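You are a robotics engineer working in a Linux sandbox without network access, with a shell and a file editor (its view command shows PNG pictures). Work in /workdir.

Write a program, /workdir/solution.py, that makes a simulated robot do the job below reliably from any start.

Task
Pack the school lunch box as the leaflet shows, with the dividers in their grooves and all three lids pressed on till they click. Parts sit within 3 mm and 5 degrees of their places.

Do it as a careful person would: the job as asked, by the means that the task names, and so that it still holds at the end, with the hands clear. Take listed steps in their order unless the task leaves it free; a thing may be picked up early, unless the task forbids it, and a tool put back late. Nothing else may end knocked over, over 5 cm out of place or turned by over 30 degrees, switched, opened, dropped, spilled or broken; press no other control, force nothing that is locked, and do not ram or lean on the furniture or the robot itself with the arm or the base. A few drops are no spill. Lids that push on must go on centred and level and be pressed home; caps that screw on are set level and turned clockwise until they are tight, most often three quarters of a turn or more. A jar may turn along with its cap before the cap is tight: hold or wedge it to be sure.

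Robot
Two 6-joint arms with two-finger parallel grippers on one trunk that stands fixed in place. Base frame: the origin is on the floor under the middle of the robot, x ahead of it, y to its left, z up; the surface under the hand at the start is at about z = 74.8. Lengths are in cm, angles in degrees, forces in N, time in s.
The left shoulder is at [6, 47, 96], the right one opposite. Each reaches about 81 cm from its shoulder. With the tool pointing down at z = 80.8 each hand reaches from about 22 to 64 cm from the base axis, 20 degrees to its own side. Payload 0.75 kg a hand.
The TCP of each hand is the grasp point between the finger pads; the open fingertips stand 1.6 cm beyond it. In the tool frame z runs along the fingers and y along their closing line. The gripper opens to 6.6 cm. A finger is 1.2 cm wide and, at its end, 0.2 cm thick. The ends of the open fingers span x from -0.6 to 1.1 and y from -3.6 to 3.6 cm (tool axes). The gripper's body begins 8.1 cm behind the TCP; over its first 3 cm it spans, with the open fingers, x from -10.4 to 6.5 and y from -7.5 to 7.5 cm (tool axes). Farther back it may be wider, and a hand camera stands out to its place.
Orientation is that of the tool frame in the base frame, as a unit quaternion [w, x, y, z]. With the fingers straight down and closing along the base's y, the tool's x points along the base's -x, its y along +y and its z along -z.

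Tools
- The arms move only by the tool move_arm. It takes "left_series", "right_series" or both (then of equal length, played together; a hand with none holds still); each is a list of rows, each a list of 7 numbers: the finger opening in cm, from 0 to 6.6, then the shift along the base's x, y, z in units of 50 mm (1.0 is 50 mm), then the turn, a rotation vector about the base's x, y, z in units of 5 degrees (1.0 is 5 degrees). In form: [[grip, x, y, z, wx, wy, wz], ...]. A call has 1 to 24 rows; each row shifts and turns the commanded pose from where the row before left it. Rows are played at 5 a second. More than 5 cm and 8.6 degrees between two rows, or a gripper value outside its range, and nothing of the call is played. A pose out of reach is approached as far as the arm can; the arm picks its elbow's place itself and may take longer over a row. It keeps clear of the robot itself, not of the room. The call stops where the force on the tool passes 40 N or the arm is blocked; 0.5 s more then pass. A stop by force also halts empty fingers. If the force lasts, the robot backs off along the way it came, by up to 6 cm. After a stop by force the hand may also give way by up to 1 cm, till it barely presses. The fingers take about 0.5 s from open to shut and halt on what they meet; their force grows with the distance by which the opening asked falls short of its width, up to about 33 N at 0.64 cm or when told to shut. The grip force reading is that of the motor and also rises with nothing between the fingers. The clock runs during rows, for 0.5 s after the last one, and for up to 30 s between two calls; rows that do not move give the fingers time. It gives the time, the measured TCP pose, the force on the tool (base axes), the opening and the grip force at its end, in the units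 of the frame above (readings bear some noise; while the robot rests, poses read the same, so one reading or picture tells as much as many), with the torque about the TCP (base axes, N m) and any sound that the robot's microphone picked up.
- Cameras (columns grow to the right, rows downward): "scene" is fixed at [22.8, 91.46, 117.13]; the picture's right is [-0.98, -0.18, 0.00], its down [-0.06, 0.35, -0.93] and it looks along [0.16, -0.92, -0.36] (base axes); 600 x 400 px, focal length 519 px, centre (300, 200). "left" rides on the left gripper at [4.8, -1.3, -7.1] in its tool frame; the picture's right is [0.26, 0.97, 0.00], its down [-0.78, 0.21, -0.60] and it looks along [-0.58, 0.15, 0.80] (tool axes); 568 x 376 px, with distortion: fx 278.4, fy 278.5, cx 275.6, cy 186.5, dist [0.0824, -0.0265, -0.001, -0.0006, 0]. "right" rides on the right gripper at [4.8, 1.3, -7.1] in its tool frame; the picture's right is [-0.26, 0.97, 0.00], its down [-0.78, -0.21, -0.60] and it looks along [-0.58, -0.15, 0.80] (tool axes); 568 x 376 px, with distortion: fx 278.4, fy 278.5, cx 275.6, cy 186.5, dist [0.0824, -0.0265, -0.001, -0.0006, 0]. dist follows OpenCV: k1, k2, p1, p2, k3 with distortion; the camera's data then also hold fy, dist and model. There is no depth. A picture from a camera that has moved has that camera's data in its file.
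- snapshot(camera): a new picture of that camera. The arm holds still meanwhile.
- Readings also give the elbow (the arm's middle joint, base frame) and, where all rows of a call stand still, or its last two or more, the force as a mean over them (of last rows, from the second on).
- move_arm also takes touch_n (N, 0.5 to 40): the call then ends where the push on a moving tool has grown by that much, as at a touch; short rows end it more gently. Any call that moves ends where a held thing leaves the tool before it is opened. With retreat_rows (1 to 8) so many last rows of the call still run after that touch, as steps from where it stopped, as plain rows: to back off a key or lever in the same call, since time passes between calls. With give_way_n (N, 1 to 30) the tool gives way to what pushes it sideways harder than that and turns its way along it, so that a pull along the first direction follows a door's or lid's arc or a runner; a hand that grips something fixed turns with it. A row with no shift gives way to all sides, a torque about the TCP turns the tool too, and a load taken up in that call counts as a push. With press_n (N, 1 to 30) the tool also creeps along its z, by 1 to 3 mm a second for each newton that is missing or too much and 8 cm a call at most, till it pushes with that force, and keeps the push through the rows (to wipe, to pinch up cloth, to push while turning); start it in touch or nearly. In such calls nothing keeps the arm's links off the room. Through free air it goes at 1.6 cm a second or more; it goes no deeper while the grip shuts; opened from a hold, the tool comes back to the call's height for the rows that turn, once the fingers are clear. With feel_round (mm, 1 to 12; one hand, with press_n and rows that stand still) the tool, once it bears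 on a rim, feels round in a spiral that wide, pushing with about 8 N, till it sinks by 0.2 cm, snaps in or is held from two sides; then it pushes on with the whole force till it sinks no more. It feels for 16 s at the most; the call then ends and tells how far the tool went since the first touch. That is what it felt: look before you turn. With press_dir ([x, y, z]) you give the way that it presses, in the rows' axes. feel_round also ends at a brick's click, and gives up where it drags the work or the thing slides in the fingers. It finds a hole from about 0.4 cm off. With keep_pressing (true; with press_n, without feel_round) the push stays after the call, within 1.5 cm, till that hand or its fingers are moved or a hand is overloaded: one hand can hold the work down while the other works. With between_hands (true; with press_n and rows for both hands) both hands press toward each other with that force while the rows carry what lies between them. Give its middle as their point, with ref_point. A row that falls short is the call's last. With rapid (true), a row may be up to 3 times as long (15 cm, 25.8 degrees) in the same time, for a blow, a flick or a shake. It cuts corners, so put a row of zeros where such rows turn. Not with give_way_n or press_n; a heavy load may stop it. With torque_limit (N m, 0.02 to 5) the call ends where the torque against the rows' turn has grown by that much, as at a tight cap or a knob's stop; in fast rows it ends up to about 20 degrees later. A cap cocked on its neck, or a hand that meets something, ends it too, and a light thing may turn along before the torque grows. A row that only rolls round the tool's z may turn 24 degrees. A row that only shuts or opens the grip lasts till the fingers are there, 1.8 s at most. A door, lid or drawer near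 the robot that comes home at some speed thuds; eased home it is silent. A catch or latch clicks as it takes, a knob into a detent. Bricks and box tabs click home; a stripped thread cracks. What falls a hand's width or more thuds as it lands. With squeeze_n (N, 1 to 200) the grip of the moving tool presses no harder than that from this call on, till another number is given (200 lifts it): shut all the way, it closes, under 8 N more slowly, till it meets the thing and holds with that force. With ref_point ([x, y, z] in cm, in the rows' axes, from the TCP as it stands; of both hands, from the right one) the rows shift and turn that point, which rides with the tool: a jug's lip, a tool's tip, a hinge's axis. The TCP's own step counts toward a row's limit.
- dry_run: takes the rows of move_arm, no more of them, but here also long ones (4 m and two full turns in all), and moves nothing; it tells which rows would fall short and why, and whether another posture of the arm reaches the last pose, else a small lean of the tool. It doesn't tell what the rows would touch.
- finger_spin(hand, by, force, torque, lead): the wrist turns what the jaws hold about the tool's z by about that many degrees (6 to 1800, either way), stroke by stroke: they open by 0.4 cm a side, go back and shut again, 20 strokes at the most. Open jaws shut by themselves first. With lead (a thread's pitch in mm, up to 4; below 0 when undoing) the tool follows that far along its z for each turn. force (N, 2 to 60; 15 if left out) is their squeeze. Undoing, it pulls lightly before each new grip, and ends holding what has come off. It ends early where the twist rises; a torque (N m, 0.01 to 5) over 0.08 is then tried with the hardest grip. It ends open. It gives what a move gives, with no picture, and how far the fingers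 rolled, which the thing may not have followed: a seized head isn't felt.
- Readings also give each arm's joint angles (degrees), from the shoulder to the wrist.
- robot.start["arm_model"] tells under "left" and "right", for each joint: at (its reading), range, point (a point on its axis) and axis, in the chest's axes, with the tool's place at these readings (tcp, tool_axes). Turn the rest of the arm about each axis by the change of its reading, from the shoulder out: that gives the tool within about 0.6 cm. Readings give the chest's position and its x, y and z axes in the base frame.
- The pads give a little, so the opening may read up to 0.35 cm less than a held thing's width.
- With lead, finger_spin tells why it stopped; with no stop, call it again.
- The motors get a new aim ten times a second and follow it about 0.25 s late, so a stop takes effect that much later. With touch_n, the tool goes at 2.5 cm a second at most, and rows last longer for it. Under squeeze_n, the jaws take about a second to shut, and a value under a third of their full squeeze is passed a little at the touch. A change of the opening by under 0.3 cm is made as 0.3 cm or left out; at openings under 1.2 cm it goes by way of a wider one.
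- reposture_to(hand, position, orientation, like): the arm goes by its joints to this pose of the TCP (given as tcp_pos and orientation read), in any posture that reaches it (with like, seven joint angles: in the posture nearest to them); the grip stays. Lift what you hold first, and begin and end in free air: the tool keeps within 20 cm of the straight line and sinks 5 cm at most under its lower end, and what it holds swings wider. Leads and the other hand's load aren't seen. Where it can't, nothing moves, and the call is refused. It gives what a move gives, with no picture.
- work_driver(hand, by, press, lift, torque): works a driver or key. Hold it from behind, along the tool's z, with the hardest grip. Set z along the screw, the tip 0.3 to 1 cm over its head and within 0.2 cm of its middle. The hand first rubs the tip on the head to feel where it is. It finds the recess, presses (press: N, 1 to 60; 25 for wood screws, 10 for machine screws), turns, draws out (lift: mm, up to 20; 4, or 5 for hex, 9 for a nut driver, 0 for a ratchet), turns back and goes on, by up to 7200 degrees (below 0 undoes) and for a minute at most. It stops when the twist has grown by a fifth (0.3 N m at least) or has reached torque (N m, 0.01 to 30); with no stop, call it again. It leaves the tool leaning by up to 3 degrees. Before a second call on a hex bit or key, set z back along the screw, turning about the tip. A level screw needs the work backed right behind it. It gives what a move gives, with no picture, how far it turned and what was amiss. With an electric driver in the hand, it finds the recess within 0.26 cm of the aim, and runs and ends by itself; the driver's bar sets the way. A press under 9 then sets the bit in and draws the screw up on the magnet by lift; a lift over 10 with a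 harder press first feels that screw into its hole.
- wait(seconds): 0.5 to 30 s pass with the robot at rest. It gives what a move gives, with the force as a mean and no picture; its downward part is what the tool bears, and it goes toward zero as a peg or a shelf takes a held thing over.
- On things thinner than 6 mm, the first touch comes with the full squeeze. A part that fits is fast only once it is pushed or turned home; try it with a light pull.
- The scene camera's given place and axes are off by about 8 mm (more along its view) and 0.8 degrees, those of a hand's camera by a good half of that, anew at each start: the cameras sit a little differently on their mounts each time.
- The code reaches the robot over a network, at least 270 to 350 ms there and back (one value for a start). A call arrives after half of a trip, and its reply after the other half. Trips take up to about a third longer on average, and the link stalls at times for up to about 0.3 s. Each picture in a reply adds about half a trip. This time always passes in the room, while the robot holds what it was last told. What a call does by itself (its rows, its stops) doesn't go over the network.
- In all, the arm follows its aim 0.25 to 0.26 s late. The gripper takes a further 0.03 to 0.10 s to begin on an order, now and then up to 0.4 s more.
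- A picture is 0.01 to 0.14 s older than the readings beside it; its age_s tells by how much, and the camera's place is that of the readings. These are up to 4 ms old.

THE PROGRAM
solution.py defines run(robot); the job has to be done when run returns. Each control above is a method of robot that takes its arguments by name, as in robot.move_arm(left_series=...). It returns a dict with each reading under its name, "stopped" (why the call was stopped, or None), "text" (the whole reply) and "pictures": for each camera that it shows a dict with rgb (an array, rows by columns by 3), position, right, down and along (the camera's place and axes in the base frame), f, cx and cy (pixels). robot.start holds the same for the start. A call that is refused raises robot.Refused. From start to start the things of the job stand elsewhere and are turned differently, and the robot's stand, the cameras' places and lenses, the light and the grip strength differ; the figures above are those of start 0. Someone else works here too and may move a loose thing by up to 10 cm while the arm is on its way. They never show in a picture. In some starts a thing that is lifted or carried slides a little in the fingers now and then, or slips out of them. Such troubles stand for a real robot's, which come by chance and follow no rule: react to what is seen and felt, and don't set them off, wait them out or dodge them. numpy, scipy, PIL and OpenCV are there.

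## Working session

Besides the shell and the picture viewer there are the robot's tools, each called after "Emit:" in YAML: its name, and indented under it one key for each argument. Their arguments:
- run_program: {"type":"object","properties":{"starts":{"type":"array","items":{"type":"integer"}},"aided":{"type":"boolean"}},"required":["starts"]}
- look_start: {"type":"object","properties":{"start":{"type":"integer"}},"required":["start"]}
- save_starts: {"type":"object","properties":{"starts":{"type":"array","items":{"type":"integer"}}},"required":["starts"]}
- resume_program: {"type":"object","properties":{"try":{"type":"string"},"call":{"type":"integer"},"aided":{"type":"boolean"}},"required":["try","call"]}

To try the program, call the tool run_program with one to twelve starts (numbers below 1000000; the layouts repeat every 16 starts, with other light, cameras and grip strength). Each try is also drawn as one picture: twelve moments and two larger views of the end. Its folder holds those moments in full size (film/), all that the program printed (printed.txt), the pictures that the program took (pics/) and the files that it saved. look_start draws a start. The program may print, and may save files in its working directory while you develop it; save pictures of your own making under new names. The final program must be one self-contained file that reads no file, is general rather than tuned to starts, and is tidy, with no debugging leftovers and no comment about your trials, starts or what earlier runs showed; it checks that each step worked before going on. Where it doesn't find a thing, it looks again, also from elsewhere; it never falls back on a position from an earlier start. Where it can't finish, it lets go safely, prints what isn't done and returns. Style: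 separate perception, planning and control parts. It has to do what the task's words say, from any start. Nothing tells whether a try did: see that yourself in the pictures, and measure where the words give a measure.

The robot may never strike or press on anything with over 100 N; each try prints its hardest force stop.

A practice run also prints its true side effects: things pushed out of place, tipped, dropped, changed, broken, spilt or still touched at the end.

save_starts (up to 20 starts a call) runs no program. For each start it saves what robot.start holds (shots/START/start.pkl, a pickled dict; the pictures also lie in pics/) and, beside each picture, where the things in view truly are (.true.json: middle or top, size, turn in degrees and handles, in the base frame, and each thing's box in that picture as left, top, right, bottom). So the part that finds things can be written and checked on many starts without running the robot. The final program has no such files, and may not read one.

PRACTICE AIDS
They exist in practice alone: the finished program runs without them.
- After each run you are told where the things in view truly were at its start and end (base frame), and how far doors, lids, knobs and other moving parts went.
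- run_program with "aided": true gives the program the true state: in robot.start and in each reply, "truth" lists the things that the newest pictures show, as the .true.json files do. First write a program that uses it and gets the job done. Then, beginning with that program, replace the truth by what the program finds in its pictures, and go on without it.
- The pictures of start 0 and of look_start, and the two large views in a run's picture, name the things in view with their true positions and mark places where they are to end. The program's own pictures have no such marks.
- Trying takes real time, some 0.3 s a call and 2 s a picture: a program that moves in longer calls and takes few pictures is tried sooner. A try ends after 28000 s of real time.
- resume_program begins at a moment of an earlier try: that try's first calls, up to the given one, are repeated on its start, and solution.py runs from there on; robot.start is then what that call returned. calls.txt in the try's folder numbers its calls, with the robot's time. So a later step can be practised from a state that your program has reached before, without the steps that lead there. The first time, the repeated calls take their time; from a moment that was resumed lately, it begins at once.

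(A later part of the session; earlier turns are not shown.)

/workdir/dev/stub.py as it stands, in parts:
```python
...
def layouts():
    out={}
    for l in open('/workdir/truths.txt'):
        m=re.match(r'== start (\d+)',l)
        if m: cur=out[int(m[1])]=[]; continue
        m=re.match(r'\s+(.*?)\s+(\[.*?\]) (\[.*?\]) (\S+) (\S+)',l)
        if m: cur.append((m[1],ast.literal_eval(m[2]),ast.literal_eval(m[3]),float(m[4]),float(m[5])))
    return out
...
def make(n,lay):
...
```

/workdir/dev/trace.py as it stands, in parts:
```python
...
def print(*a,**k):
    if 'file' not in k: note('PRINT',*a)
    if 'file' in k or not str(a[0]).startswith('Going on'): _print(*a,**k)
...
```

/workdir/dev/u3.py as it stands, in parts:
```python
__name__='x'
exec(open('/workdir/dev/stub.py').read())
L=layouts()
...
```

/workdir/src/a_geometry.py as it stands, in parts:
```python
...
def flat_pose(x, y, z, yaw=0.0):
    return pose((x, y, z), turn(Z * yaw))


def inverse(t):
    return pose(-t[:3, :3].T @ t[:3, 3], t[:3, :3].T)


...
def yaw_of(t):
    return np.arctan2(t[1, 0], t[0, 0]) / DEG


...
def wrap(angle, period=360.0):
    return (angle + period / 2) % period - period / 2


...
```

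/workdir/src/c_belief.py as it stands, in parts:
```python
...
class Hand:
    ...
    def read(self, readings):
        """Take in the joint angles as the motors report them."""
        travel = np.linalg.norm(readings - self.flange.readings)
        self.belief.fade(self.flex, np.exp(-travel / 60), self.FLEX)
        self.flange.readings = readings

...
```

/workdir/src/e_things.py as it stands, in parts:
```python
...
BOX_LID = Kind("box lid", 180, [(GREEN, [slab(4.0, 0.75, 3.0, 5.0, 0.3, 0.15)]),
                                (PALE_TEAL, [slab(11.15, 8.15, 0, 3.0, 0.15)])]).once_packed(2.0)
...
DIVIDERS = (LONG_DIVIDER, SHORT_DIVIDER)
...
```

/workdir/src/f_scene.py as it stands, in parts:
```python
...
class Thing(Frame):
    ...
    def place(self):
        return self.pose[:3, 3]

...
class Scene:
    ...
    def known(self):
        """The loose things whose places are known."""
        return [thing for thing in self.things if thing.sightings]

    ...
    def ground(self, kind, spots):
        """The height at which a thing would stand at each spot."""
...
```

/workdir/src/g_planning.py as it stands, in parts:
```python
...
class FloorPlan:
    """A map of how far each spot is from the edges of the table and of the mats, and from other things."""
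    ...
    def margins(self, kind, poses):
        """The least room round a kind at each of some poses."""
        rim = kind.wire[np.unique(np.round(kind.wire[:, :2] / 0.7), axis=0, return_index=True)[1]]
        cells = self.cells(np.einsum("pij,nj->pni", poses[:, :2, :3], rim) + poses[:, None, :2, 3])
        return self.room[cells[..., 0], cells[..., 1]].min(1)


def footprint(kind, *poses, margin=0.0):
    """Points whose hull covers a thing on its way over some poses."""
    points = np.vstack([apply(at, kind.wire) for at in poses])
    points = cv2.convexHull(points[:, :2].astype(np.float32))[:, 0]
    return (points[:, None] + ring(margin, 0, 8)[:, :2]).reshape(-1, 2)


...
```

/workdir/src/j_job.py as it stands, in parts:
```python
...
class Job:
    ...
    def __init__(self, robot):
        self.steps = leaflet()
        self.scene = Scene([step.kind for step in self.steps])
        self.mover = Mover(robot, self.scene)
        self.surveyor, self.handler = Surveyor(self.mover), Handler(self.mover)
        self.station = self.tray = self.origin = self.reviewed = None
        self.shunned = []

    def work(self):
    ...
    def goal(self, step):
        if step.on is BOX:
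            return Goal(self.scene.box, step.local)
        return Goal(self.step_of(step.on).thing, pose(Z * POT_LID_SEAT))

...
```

```bash
cd /workdir; cat dev/meas.py; python dev/meas.py <<'E'
186|41.6 -3.0 -89|fb 41.6 -3.1 -89;sw 45.0 -3.1 91;sw 38.1 -3.1 91;pp 45.2 4.2;yp 37.7 4.0;mu 45.5 -10.0;sa 38.0 -10.3;ld 41.7 -6.9 -89;ld 41.6 0.8 91;sd 41.5 4.1 1;sd 41.7 -10.1 1;lid 41.6 -3.0 -89
187|42.6 0.1 -91|fb 42.4 0.1 -91;sw 39.2 0.2 -91;sw 46.0 0.1 -90;pp 46.5 7.2;yp 38.9 7.3;mu 46.4 -6.9;sa 38.7 -7.0;ld 42.5 -3.7 -91;ld 42.7 4.0 89;sd 42.7 7.3 -1;sd 42.5 -7.1 180;lid 42.6 0.1 -91
189|36.8 4.9 -92|fb 36.8 4.8 -92;sw 40.2 4.7 88;sw 33.3 5.0 88;pp 40.9 11.9;yp 33.2 12.0;mu 40.4 -2.3;sa 32.9 -2.1;ld 36.6 1.0 -92;ld 37.0 8.7 88;sd 37.0 12.0 -1;sd 36.6 -2.2 -1;lid 36.8 4.9 -92
190|46.6 14.0 -88|fb 46.4 14.1 91;sw 50.1 14.1 91;sw 43.0 13.9 -88;pp 50.1 21.3;yp 42.6 21.0;mu 50.4 7.0;sa 42.9 6.8;ld 46.4 17.8 92;ld 46.7 10.2 -88;sd 46.3 21.2 2;sd 46.8 6.9 2;lid 46.6 14.0 -88
191|37.1 -1.7 -90|fb 37.0 -1.8 -90;sw 40.6 -1.7 -90;sw 33.7 -1.8 -90;pp 41.0 5.5;yp 33.3 5.4;mu 40.9 -8.9;sa 33.3 -9.0;ld 37.1 -5.6 -90;ld 37.2 2.1 90;sd 37.1 5.4 0;sd 37.1 -8.8 0;lid 37.1 -1.7 -90
192|37.2 -1.0 -90|fb 37.1 -1.0 -90;sw 33.8 -1.0 90;sw 40.6 -1.1 91;pp 41.0 6.1;yp 33.4 6.0;mu 41.2 -8.2;sa 33.5 -8.3;ld 37.2 -4.9 -90;ld 37.2 2.8 90;sd 37.2 6.1 0;sd 37.3 -8.2 1;lid 37.2 -1.0 -90
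194|42.0 1.3 -89|fb 41.8 1.5 -90;sw 45.5 1.4 -89;sw 38.5 1.4 91;pp 45.7 8.6;yp 38.1 8.5;mu 45.9 -5.8;sa 38.3 -5.8;ld 42.0 -2.6 -89;ld 41.9 5.1 91;sd 41.9 8.4 1;sd 42.1 -5.8 1;lid 42.0 1.3 -89
195|37.7 1.1 -89|fb 37.7 0.9 -89;sw 41.1 1.1 -89;sw 34.2 0.9 -89;pp 41.3 8.3;yp 33.8 8.2;mu 41.5 -6.0;sa 34.0 -6.3;ld 37.7 -2.8 -89;ld 37.6 4.9 91;sd 37.6 8.2 1;sd 37.8 -6.1 1;lid 37.7 1.0 91
196|37.7 1.3 -88|fb 37.6 1.2 -89;sw 41.1 1.4 -88;sw 34.1 1.2 -88;pp 41.3 8.6;yp 33.6 8.3;mu 41.6 -5.7;sa 34.1 -6.0;ld 37.8 -2.5 -88;ld 37.6 5.2 92;sd 37.4 8.5 2;sd 37.8 -5.8 2;lid 37.7 1.3 -88
E
```

```text
"""End places from the run's reported truth. Each line: start | box x y yaw | items 'name x y z [yaw]' split by ';'"""
import sys,numpy as np
G={'fb':[(0,0)],'sw':[(3.5,0),(-3.5,0)],'pp':[(3.83,7.13)],'yp':[(-3.83,7.13)],'mu':[(3.83,-7.13)],'sa':[(-3.83,-7.13)],'ld':[(0,3.85),(0,-3.85)],'sd':[(0,7.125),(0,-7.125)],'lid':[(0,0)]}
for line in sys.stdin:
    if not line.strip(): continue
    s,b,items=line.split('|'); bx,by,yaw=map(float,b.split()); a=np.radians(yaw+90); R=np.array([[np.cos(a),np.sin(a)],[-np.sin(a),np.cos(a)]])
    out=[];worst=0
    for it in items.split(';'):
        n,*v=it.split(); v=list(map(float,v)); p=R@(np.array(v[:2])-(bx,by)); e=min((p-g for g in G[n]),key=np.linalg.norm)
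        worst=max(worst,np.linalg.norm(e)); out.append(f'{n} {e[0]:+.2f},{e[1]:+.2f}'+(f'/{(v[2]-yaw+45)%90-45:.0f}' if len(v)>2 else ''))
    print(s,f'worst {worst:.2f} |',' '.join(out))
186 worst 0.19 | fb -0.00,-0.10/0 sw -0.10,-0.16/0 sw -0.00,-0.04/0 pp -0.10,+0.01 yp +0.05,-0.06 mu -0.05,+0.06 sa +0.10,-0.11 ld +0.03,-0.05/0 ld +0.07,-0.05/0 sd +0.02,-0.02/0 sd -0.02,+0.02/0 lid +0.00,+0.00/0
187 worst 0.22 | fb -0.20,-0.00/0 sw +0.10,+0.04/0 sw -0.10,+0.06/1 pp -0.05,+0.04 yp +0.00,+0.00 mu +0.09,+0.20 sa +0.05,-0.04 ld -0.03,+0.05/0 ld +0.03,+0.05/0 sd -0.03,+0.08/0 sd +0.03,-0.08/1 lid +0.00,+0.00/0
189 worst 0.18 | fb +0.00,-0.10/0 sw -0.10,-0.08/0 sw -0.00,-0.02/0 pp +0.02,+0.01 yp -0.02,-0.16 mu +0.02,+0.06 sa +0.18,-0.00 ld -0.06,-0.05/0 ld +0.07,-0.05/0 sd -0.05,-0.02/1 sd +0.05,+0.02/1 lid +0.00,+0.00/0
190 worst 0.28 | fb -0.20,+0.11/-1 sw +0.00,-0.02/-1 sw -0.10,+0.03/0 pp -0.08,+0.04 yp +0.08,+0.01 mu -0.28,+0.00 sa -0.12,+0.06 ld -0.07,-0.05/0 ld -0.03,+0.05/0 sd -0.05,+0.08/0 sd -0.05,+0.02/0 lid +0.00,+0.00/0
191 worst 0.17 | fb -0.10,-0.10/0 sw +0.00,+0.00/0 sw +0.10,-0.10/0 pp +0.07,+0.07 yp +0.03,-0.03 mu -0.03,-0.07 sa +0.03,-0.17 ld +0.00,-0.05/0 ld +0.10,-0.05/0 sd +0.00,-0.02/0 sd +0.00,+0.02/0 lid +0.00,+0.00/0
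192 worst 0.21 | fb -0.10,+0.00/0 sw +0.10,+0.00/0 sw -0.10,-0.10/1 pp -0.03,-0.03 yp +0.03,-0.13 mu +0.17,-0.07 sa +0.13,-0.17 ld +0.00,-0.05/0 ld +0.00,-0.05/0 sd +0.00,-0.03/0 sd +0.10,-0.07/1 lid +0.00,+0.00/0
194 worst 0.28 | fb -0.20,+0.20/-1 sw +0.00,+0.04/0 sw +0.00,+0.16/0 pp -0.00,+0.10 yp +0.06,+0.14 mu -0.05,-0.04 sa +0.01,+0.10 ld -0.07,-0.05/0 ld -0.03,-0.05/0 sd +0.02,-0.02/0 sd -0.02,+0.02/0 lid +0.00,+0.00/0
195 worst 0.20 | fb -0.00,-0.20/0 sw -0.10,-0.06/0 sw -0.00,-0.14/0 pp -0.10,+0.01 yp +0.05,+0.04 mu -0.15,-0.04 sa +0.00,-0.20 ld -0.07,-0.05/0 ld -0.03,-0.05/0 sd +0.02,-0.02/0 sd -0.03,-0.08/0 lid -0.00,-0.10/0
196 worst 0.18 | fb -0.10,-0.10/-1 sw -0.10,-0.02/0 sw -0.10,+0.03/0 pp +0.02,+0.04 yp -0.02,+0.01 mu -0.18,-0.00 sa -0.02,-0.04 ld -0.03,+0.05/0 ld +0.04,+0.05/0 sd -0.05,+0.08/0 sd -0.15,+0.03/0 lid +0.00,+0.00/0
```

View /workdir/runs/030_start188/film.png

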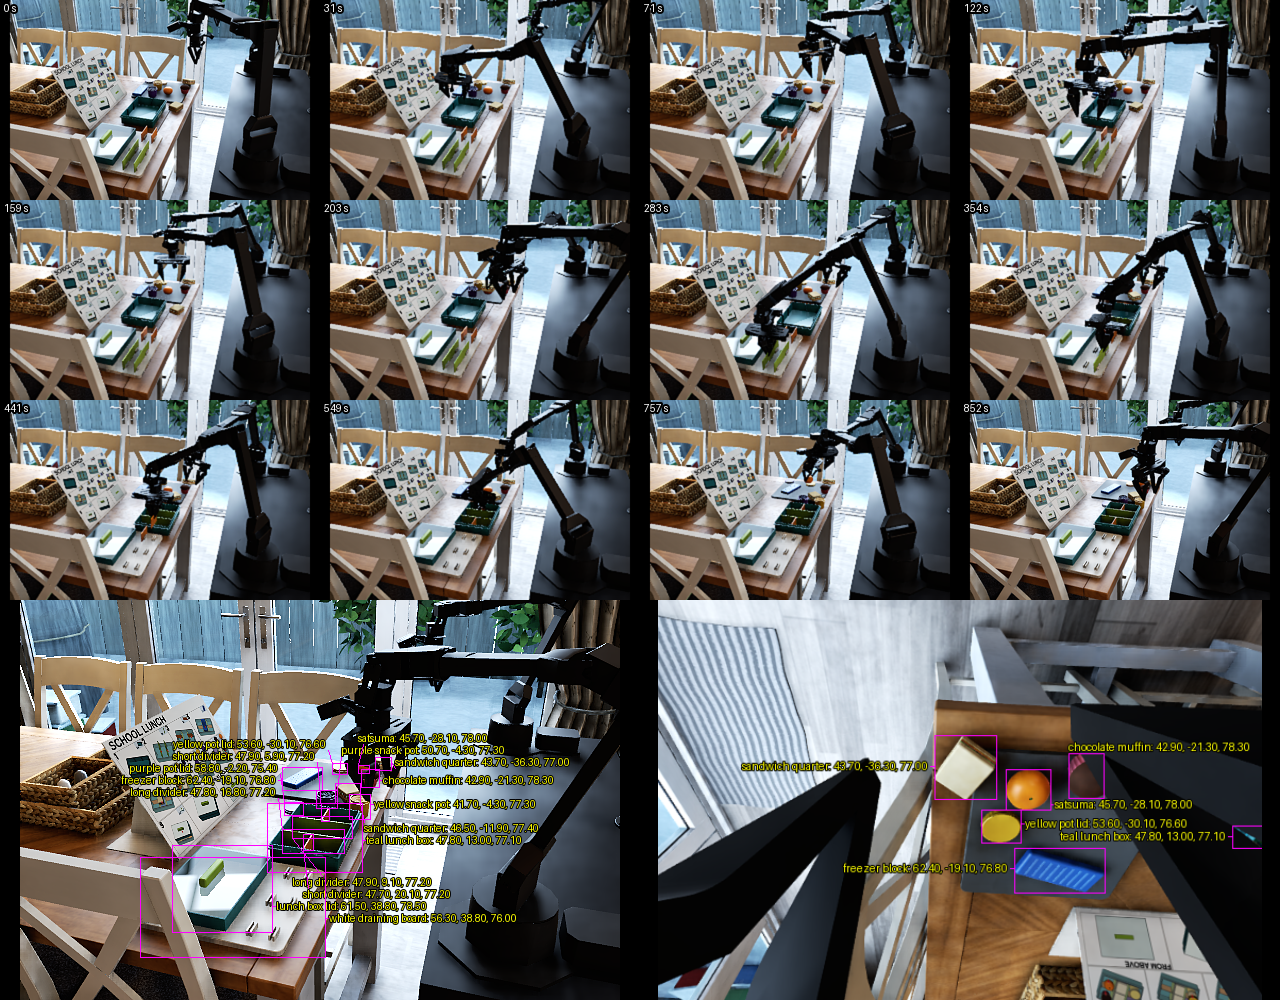

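```bash
cd /workdir; sed -n 30,200p dev/stub.py; for r in runs/0*_start{12,28,44,60,76,92,108,124,140,156,172}; do [ -d $r ] && echo $r $(tail -1 $r/printed.txt | cut -c1-80); done; grep -E "^ +[0-9]+ +[0-9]+ (move_to|slide|drag|take|PRINT)" runs/027_start172/notes.txt | cut -c1-140 | head -40
```

```text
        if t[4]>3:
            c=[r for r,s in sc.rests(th.kind,P) if s is Scene.LEANING]
            if c: P=c[0]
        th.local=P; th.sightings=3
    H=job.handler; log=[]
    def g(gr): y,l=yaw_and_lean(gr.hold); return f'{gr.side[0]}{gr.cost:.0f}/l{-l[1]:.0f}'
    def take(thing,grasp,lift=2):
        hand=sc.hands[grasp.side]; hand.held=thing; log.append(f'{thing.kind.name}:{g(grasp)}'); return True
    def set_down(arm,goal,over=0):
        t=arm.hand.held; arm.hand.held=None; t.parent,t.local=goal.base,goal.local
        if not goal.base: log[-1]+=f'->ASIDE{goal.pose[:2,3]}'
    def drag(goal): log.append(f'DRAG{goal[:2,3]} {g(plan_drag(sc,goal))}'); sc.box.local=goal
    def press(lid,f): job.mover.arms['left'].clicks+=1; assert plan_touch(sc,apply(lid.pose,Z*lid.kind.height),[lid])
    def slide(thing,point,goal,tol):
        p=apply(thing.pose,point); shift=goal.pose[:3,3]-p; assert plan_touch(sc,p,[thing]); d=p+shift-(thing.place+0.35*shift); d[2]=0; d/=np.linalg.norm(d)
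        thing.local=flat_pose(*(p+shift-d*abs(point[0]))[:2],thing.place[2],np.arctan2(d[1],d[0])/DEG); log.append(f'SLIDE{thing.place[:2]}')
    H.take,H.set_down,H.slot_in,H.drag,H.press,H.slide=take,set_down,set_down,drag,press,slide
    H.inspect=lambda t:None; job.surveyor.begin=lambda:None
    job.surveyor.look_for=lambda *a:False
    return job,log
if __name__=='__main__':
    L=layouts()
    for n in map(int,sys.argv[1:]):
        job,log=make(n,L[n]); t=time.time(); Job.MOVES=10
        try: job.work()
        except Trouble as e: log.append(f'FAIL {e}')
        print(n,f'{time.time()-t:.0f}s',' | '.join(log).replace('divider','d').replace('sandwich','sw').replace('purple','P').replace('yellow','Y'),flush=True)
runs/011_start12 Not done: long divider, long divider, short divider, short divider, freezer bloc
runs/017_start44 Not done: sandwich, sandwich, purple pot, yellow pot, purple pot lid, yellow pot
runs/018_start60 Not done: sandwich, purple pot, yellow pot, purple pot lid, yellow pot lid, muff
runs/019_start60 The lunch box is packed and closed.
runs/018_start76
runs/019_start76 The lunch box is packed and closed.
runs/020_start108 The lunch box is packed and closed.
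runs/021_start140 Not done: box lid.
runs/022_start156 Not done: sandwich, purple pot, yellow pot, purple pot lid, yellow pot lid, muff
runs/024_start156 Not done: short divider, short divider, freezer block, sandwich, sandwich, purpl
runs/027_start172 The lunch box is packed and closed.
  22   133 move_to sandwich P[ 47.5 -12.   76. ] <right c3.1 at[0.03 0.  ] y0 l25 t0,180>
  40   196 drag P[46.5  13.16 74.8 ]
  54   240 take long divider <left c0.7 at[-1.84  0.  ] y0 l5 t0,0>
  78   319 take long divider <left c1.5 at[2.02 0.  ] y180 l15 t0,0>
 101   402 take short divider <left c0.3 at[0.45 0.  ] y0 l-0 t180,180>
 123   477 take short divider <left c3.2 at[-0.11  0.  ] y0 l30 t180,180>
 149   572 move_to yellow pot P[41.5 -4.  74.8] <right c1.4 at[-0.06  0.  ] y0 l25 t30,45>
 164   618 move_to purple pot P[49.5 -3.  74.8] <right c3.0 at[-0.26  0.  ] y0 l35 t30,60>
 180   663 slide freezer block [-4.42  0.    1.55] goal[ 61.38 -22.96  77.55] 1.5
 192   703 move_to yellow pot P[61.5 22.  74.8] <left c2.2 at[-0.26  0.  ] y0 l35 t-90,-45>
 209   754 move_to purple pot P[60.5 14.  74.8] <left c3.9 at[-0.36  0.  ] y0 l40 t-120,-15>
 227   808 move_to freezer block P[45.5 -3.  74.8] <right c7.3 at[-1.69  0.  ] y0 l30 t0,0>
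 246   862 take freezer block <left c19.8 at[-3.08  0.  ] y0 l25 t0,0>
 283   977 take sandwich <left c9.7 at[-0.32  0.  ] y0 l45 t0,0>
 317  1097 move_to sandwich P[41.5 -4.  74.8] <right c2.4 at[0.67 0.  ] y0 l-15 t0,180>
 333  1148 take sandwich <left c6.6 at[-0.06  0.  ] y0 l30 t180,0>
 364  1250 take purple pot <left c2.8 at[-0.16  0.  ] y0 l30 t-15,-60>
 390  1334 take yellow pot <left c1.9 at[-0.06  0.  ] y0 l25 t15,-60>
 418  1421 move_to purple pot lid P[41.5 -4.  74.8] <right c3.4 at[-0.29  0.  ] y0 l35 t15,15>
 434  1470 take purple pot lid <left c2.3 at[-0.08  0.  ] y0 l25 t-75,30>
 477  1601 move_to yellow pot lid P[41.5 -4.  74.8] <right c0.9 at[0.14 0.  ] y0 l15 t15,45>
 492  1647 take yellow pot lid <left c2.4 at[-0.08  0.  ] y0 l25 t-105,45>
 549  1814 take muffin <right c8.9 at[-0.3  0. ] y0 l40 t-15,60>
 580  1920 take satsuma <right c8.7 at[-0.19  0.  ] y0 l30 t15,45>
 665  2214 take box lid <left c3.9 at[0.05 0.  ] y0 l20 t180,180>
 714  2365 PRINT The lunch box is packed and closed.
```

```bash
cd /workdir; grep -c . truths.txt; grep "== start" truths.txt | tr '\n' ' '; sed -n '/== start 12/,/== start 13/p' truths.txt | cut -c1-120; cat > dev/stub2.py <<'E'
"""Symbolic runs of the job's planning, with chance moves. usage: stub2.py seeds(a:b) layouts..."""
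exec(open('/workdir/dev/stub.py').read().split("if __name__")[0])
import io,contextlib
def sim(n,lay,seed,verbose=False,edit=None):
    rng=np.random.default_rng([n,seed]); job,log=make(n,lay); sc=job.scene; H=job.handler
    if seed:
        G=flat_pose(*rng.normal(0,.4,2),0,0)
        for t in sc.things+sc.mats: t.local=G@t.local@flat_pose(*rng.normal(0,.15,2),0,rng.normal(0,.7))
        sc.near_edge+=rng.choice([-.5,0,.5])
    take,put,drag,slide=H.take,H.set_down,H.drag,H.slide; count=[0]; when=rng.integers(0,12) if seed and rng.random()<.6 else -1
    def meddle():
        loose=[t for t in sc.parts if not t.parent and t.kind not in DIVIDERS+(BOX_LID,)]
        t=loose[rng.integers(len(loose))]
        floor=FloorPlan(sc,[footprint(o.kind,o.pose) for o in sc.known() if o is not t])
        for _ in range(50):
            a=rng.uniform(0,6.3); p=t.place[:2]+rng.uniform(3,10)*np.array([np.cos(a),np.sin(a)])
            P=flat_pose(*p,sc.ground(t.kind,p[None])[0],yaw_of(t.pose)+rng.uniform(-25,25))
            if floor.margins(t.kind,P[None])[0]>.4 and p[0]<max(t.place[0],sc.near_edge+27): t.local=P; log.append(f'*{t.kind.name}{p.round(0)}'); return
    def take2(thing,grasp,lift=2):
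        count[0]+=1
        if count[0]-1==when: meddle(); return False
        take(thing,grasp); hand=sc.hands[grasp.side]; thing.parent,thing.local=hand.tool,inverse(grasp.hold); return True
    def put2(arm,goal,over=0):
        t=arm.hand.held; put(arm,goal)
        if not goal.base: t.local=t.local@flat_pose(*rng.normal(0,.25,2),0,rng.normal(0,2))
    def drag2(goal): drag(goal@flat_pose(*(rng.normal(0,.5,2)+(.8,0)),0,rng.normal(0,1)))
    def slide2(thing,point,goal,tol):
        before=thing.local; slide(thing,point,goal,tol); k=rng.uniform(.6,1.05) if seed else .8
        y0=yaw_of(before); thing.local=flat_pose(*(before[:2,3]+k*(thing.local-before)[:2,3]),before[2,3],y0+rng.uniform(.4,1)*k*wrap(yaw_of(thing.local)-y0,180)); log[-1]=f'SLIDE{thing.place[:2].round(1)}y{yaw_of(thing.pose):.0f}'
    H.take,H.set_down,H.slot_in,H.cover,H.drag,H.slide=take2,put2,put2,put2,drag2,slide2
    job.review=lambda:setattr(job,'reviewed',sc.box.pose)
    if edit: edit(job)
    buf=io.StringIO(); t=time.process_time(); ok='ok'
    with contextlib.redirect_stdout(buf):
        try: job.work()
        except Hopeless as e: ok=f'FAIL {e}: '+buf.getvalue().strip().split('\n')[-1][24:]
    s=' | '.join(log).replace('divider','d').replace('sandwich','sw').replace('purple','P').replace('yellow','Y').replace('freezer block','fb').replace('ASIDE','')
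    print(n,seed,f'{time.process_time()-t:.0f}s',len(log),'moves',buf.getvalue().count('\n'),'troubles',ok,('\n    '+s) if verbose or ok!='ok' else '',flush=True)
    return job
if __name__=='__main__':
    np.set_printoptions(precision=1); L=layouts(); a,b=map(int,sys.argv[1].split(':'))
    for seed in range(a,b):
        for n in map(int,sys.argv[2:]): sim(n,L[n],seed,os.environ.get('V'))
E
(V=1 timeout 280 python dev/stub2.py 0:3 12 > tmp/o1.txt 2>&1 &); timeout 280 python dev/stub2.py 3:8 12 > tmp/o2.txt 2>&1; cat tmp/o1.txt tmp/o2.txt | cut -c1-1200
```

```text
271
== start 0 [32.07, 15.08, 106.51] [38.95, -15.09, 96.67] [ 22.8   91.46 117.13] [ 0.1646 -0.9184 -0.3599] [0.01, -0.01, 96.01] == start 1 [34.57, 23.63, 103.65] [34.06, -9.61, 99.46] [ 22.23 101.07 112.88] [ 0.1736 -0.9343 -0.3114] [-0.01, -0.01, 95.99] == start 2 [27.57, 9.14, 107.1] [43.98, -25.12, 98.92] [  6.29  89.43 121.1 ] [ 0.407  -0.8317 -0.3776] [0.01, -0.0, 95.99] == start 3 [38.9, 15.34, 96.64] [31.78, -15.68, 107.85] [  3.93 -84.28 110.49] [ 0.4344  0.8523 -0.2914] [0.0, 0.01, 95.99] == start 4 [28.41, 5.92, 104.28] [30.76, -17.58, 108.87] [ 17.76  95.96 114.15] [ 0.2187 -0.9263 -0.3069] [0.01, 0.0, 96.01] == start 5 [33.19, 12.28, 101.04] [32.14, -14.91, 104.18] [ 16.17  94.71 111.67] [ 0.2199 -0.9315 -0.2898] [-0.0, 0.0, 96.0] == start 6 [32.69, 13.68, 101.01] [26.22, -12.31, 109.27] [ 20.4   91.14 124.06] [ 0.1838 -0.8755 -0.447 ] [0.01, -0.02, 95.99] == start 7 [32.84, 13.24, 101.61] [42.32, -27.32, 100.91] [ 10.67  93.12 110.97] [ 0.3205 -0.902  -0.2891] [-0.0, 0.0, 96.01] == start 8 [33.37, 11.88, 101.25] [36.51, -20.46, 105.29] [  6.48  86.12 118.02] [ 0.3792 -0.8365 -0.3956] [0.0, 0.0, 95.99] == start 9 [35.32, 1.57, 96.46] [33.18, -25.53, 107.15] [  6.87 -92.24 125.66] [ 0.3527  0.8211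 -0.4488] [0.01, 0.0, 96.0] == start 10 [34.79, 6.64, 103.51] [39.02, -34.55, 108.93] [ 17.98 -92.58 122.24] [ 0.2595  0.8569 -0.4454] [-0.01, 0.01, 96.0] == start 11 [34.88, 5.75, 96.54] [39.04, -28.08, 102.63] [ 28.6   84.3  122.67] [ 0.1547 -0.8883 -0.4324] [0.01, -0.01, 96.0] == start 12 [26.28, 12.27, 107.57] [33.26, -71.17, 106.56] [-13.99 113.54 133.32] [ 0.4705 -0.8049 -0.3616] [-0.01, -0.01, 96.0] == start 13 [33.22, 12.47, 104.52] [35.67, -21.82, 107.34] [ 10.76 -82.32 107.94] [ 0.3722  0.8979 -0.2349] [-0.0, -0.0, 96.01] == start 14 [46.27, 32.82, 99.17] [34.85, -5.82, 96.52] [ 14.17 106.03 108.34] [ 0.2726 -0.9352 -0.2258] [-0.01, -0.0, 96.01] == start 15 [35.42, 0.13, 98.91] [40.85, -35.52, 108.77] [ 10.98 -91.13 128.88] [ 0.3037  0.8087 -0.5038] [-0.01, 0.01, 96.0] == start 12 [26.28, 12.27, 107.57] [33.26, -71.17, 106.56] [-13.99 113.54 133.32] [ 0.4705 -0.8049 -0.3616] [-0.01, -0.0
    chocolate muffin   [42.9, -21.3, 78.3] [5.4, 5.4, 4.7] 106.0 0 {}
    freezer block      [67.5, -15.4, 76.8] [5.4, 13.6, 1.6] 0.0 0 {}
    long divider       [44.7, 43.8, 78.0] [0.8, 14.9, 4.1] 0.0 0 {}
    long divider       [49.0, 43.8, 78.0] [0.8, 14.9, 4.1] 0.0 0 {}
    lunch box lid      [61.4, 38.8, 78.5] [22.3, 16.3, 5.0] -90.0 0 {}
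    purple pot lid     [67.5, -31.0, 76.6] [5.7, 5.7, 1.2] -90.0 0 {}
    purple snack pot   [59.0, -11.4, 78.5] [5.5, 5.5, 5.0] -90.0 0 {}
    sandwich quarter   [43.1, -1.9, 76.2] [5.2, 6.2, 2.8] -20.0 0 {}
    sandwich quarter   [43.7, -36.3, 77.1] [5.2, 6.2, 2.8] 61.0 14 {}
    satsuma            [51.6, -16.9, 78.0] [5.4, 5.4, 4.1] -90.0 0 {}
    short divider      [44.4, 29.6, 78.0] [0.3, 6.6, 4.1] 0.0 0 {}
    short divider      [48.7, 29.6, 78.0] [0.3, 6.6, 4.1] 0.0 0 {}
    teal lunch box     [56.2, 8.8, 77.1] [22.4, 16.4, 4.6] -90.0 0 {}
    yellow pot lid     [59.0, -31.0, 76.6] [5.7, 5.7, 1.2] -90.0 0 {}
    yellow snack pot   [59.0, -21.2, 78.5] [5.5, 5.5, 5.0] -90.0 0 {}
== start 13 [33.22, 12.47, 104.52] [35.67, -21.82, 107.34] [ 10.76 -82.32 107.94] [ 0.3722  0.8979 -0.2349] [-0.0, -0.0,
12 0 10s 26 moves 0 troubles ok 
    sw:r1/l25->[ 50.5 -26. ] | DRAG[46.7 13.6] l2/l20 | long d:l1/l5 | long d:l1/l15 | short d:l0/l-0 | short d:l3/l30 | Y pot:r1/l25->[40.5 -3. ] | P pot:r3/l35->[48.5 -3. ] | SLIDE[ 63.8 -18.9]y77 | Y pot:l2/l30->[60.5 21. ] | P pot:l4/l40->[60.5 12. ] | fb:r6/l40->[44.5 -4. ] | fb:l15/l30 | sw:r2/l-15->[40.5 -4. ] | sw:l3/l30 | sw:r1/l15->[40.5 -4. ] | sw:l3/l25 | P pot:l3/l35 | Y pot:l2/l25 | P pot lid:r3/l30->[40.5 -4. ] | P pot lid:l2/l25 | Y pot lid:r1/l15->[40.5 -4. ] | Y pot lid:l2/l25 | muffin:r9/l40 | satsuma:r9/l30 | box lid:l4/l15
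12 1 10s 26 moves 0 troubles ok 
    sw:r1/l25->[ 50. -27.] | DRAG[46.7 13. ] l2/l20 | long d:l1/l5 | long d:l1/l15 | short d:l0/l-0 | short d:l3/l30 | Y pot:r1/l25->[40. -4.] | P pot:r3/l35->[49. -4.] | SLIDE[ 64.2 -18.5]y69 | Y pot:l2/l30->[61. 21.] | P pot:l4/l40->[60. 13.] | fb:r6/l35->[44. -3.] | fb:l16/l25 | sw:r1/l15->[40. -4.] | sw:l3/l25 | sw:r2/l-10->[40. -4.] | sw:l3/l25 | P pot:l3/l35 | Y pot:l2/l25 | P pot lid:r3/l30->[40. -4.] | P pot lid:l2/l25 | Y pot lid:r1/l15->[40. -4.] | Y pot lid:l2/l25 | muffin:r8/l40 | satsuma:r8/l30 | box lid:l4/l20
12 2 11s 25 moves 0 troubles ok 
    sw:r2/l20->[ 46. -12.] | DRAG[46.5 13.4] l1/l20 | long d:l1/l5 | long d:l1/l15 | short d:l0/l-0 | short d:l3/l30 | Y pot:r1/l25->[41. -4.] | P pot:r3/l35->[49. -3.] | SLIDE[ 62.8 -19.3]y71 | Y pot:l2/l30->[60. 22.] | P pot:l4/l40->[60. 14.] | fb:r5/l30->[45. -3.] | fb:l17/l30 | sw:l9/l45 | sw:r2/l-15->[41. -4.] | sw:l6/l25 | P pot:l3/l30 | Y pot:l1/l25 | P pot lid:r3/l30->[41. -4.] | P pot lid:l2/l25 | Y pot lid:r1/l15->[41. -4.] | Y pot lid:l2/l25 | muffin:r9/l40 | satsuma:r9/l30 | box lid:l3/l15
12 3 12s 27 moves 0 troubles ok 
12 4 31s 34 moves 2 troubles ok 
12 5 9s 26 moves 0 troubles ok 
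12 6 45s 22 moves 8 troubles FAIL the freezer block can't be put in its place:  the purple pot lid is in the way and can't be set aside. 
    sw:r3/l25->[ 46. -12.] | DRAG[45.2 13.9] l2/l20 | long d:l1/l-0 | long d:l1/l10 | short d:l0/l-0 | short d:l2/l30 | Y pot:r1/l25->[40. -3.] | P pot:r3/l35->[48. -3.] | SLIDE[ 63.8 -18.9]y71 | Y pot lid:r1/l15->[ 50. -29.] | P pot lid:r8/l35->[58. -1.] | Y pot:l2/l30->[59. 22.] | P pot:l3/l35->[59. 13.] | DRAG[45.7  6.6] l0/l-0 | P pot:l3/l30->[40. 23.] | Y pot:l2/l30->[61. 22.] | P pot:l3/l35->[61. 13.] | Y pot:l2/l35->[64. 22.] | P pot:l4/l40->[64. 14.] | Y pot:l3/l35->[66. 22.] | P pot:l6/l40->[66. 14.] | P pot:l6/l40->[40. 23.]
12 7 9s 26 moves 0 troubles ok 
```

```bash
cd /workdir && cmp solution.py backup/final_m.py && echo "solution == final_m" && cat src/*.py | cmp - solution.py && echo "src == solution" && wc -l solution.py && awk 'length>120' solution.py | wc -l && python dev/unused.py; grep -nE "truth|open\(|np\.load|pickle|imwrite|\.save\(" solution.py; ls
```

```text
solution == final_m
src == solution
3178 solution.py
0
def run
undefined set()
1302:            outcomes.append((self.agreement(hand, shots), self.belief.save()))
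2359:        self.middle, self.blank = None, mover.scene.belief.save()
2401:        before, shots, warmths, agreement = scene.belief.save(), [], [], 0
backup
dev
notes.txt
pics
runs
shots
solution.py
src
src_old
start0
tmp
truths.txt
view
```

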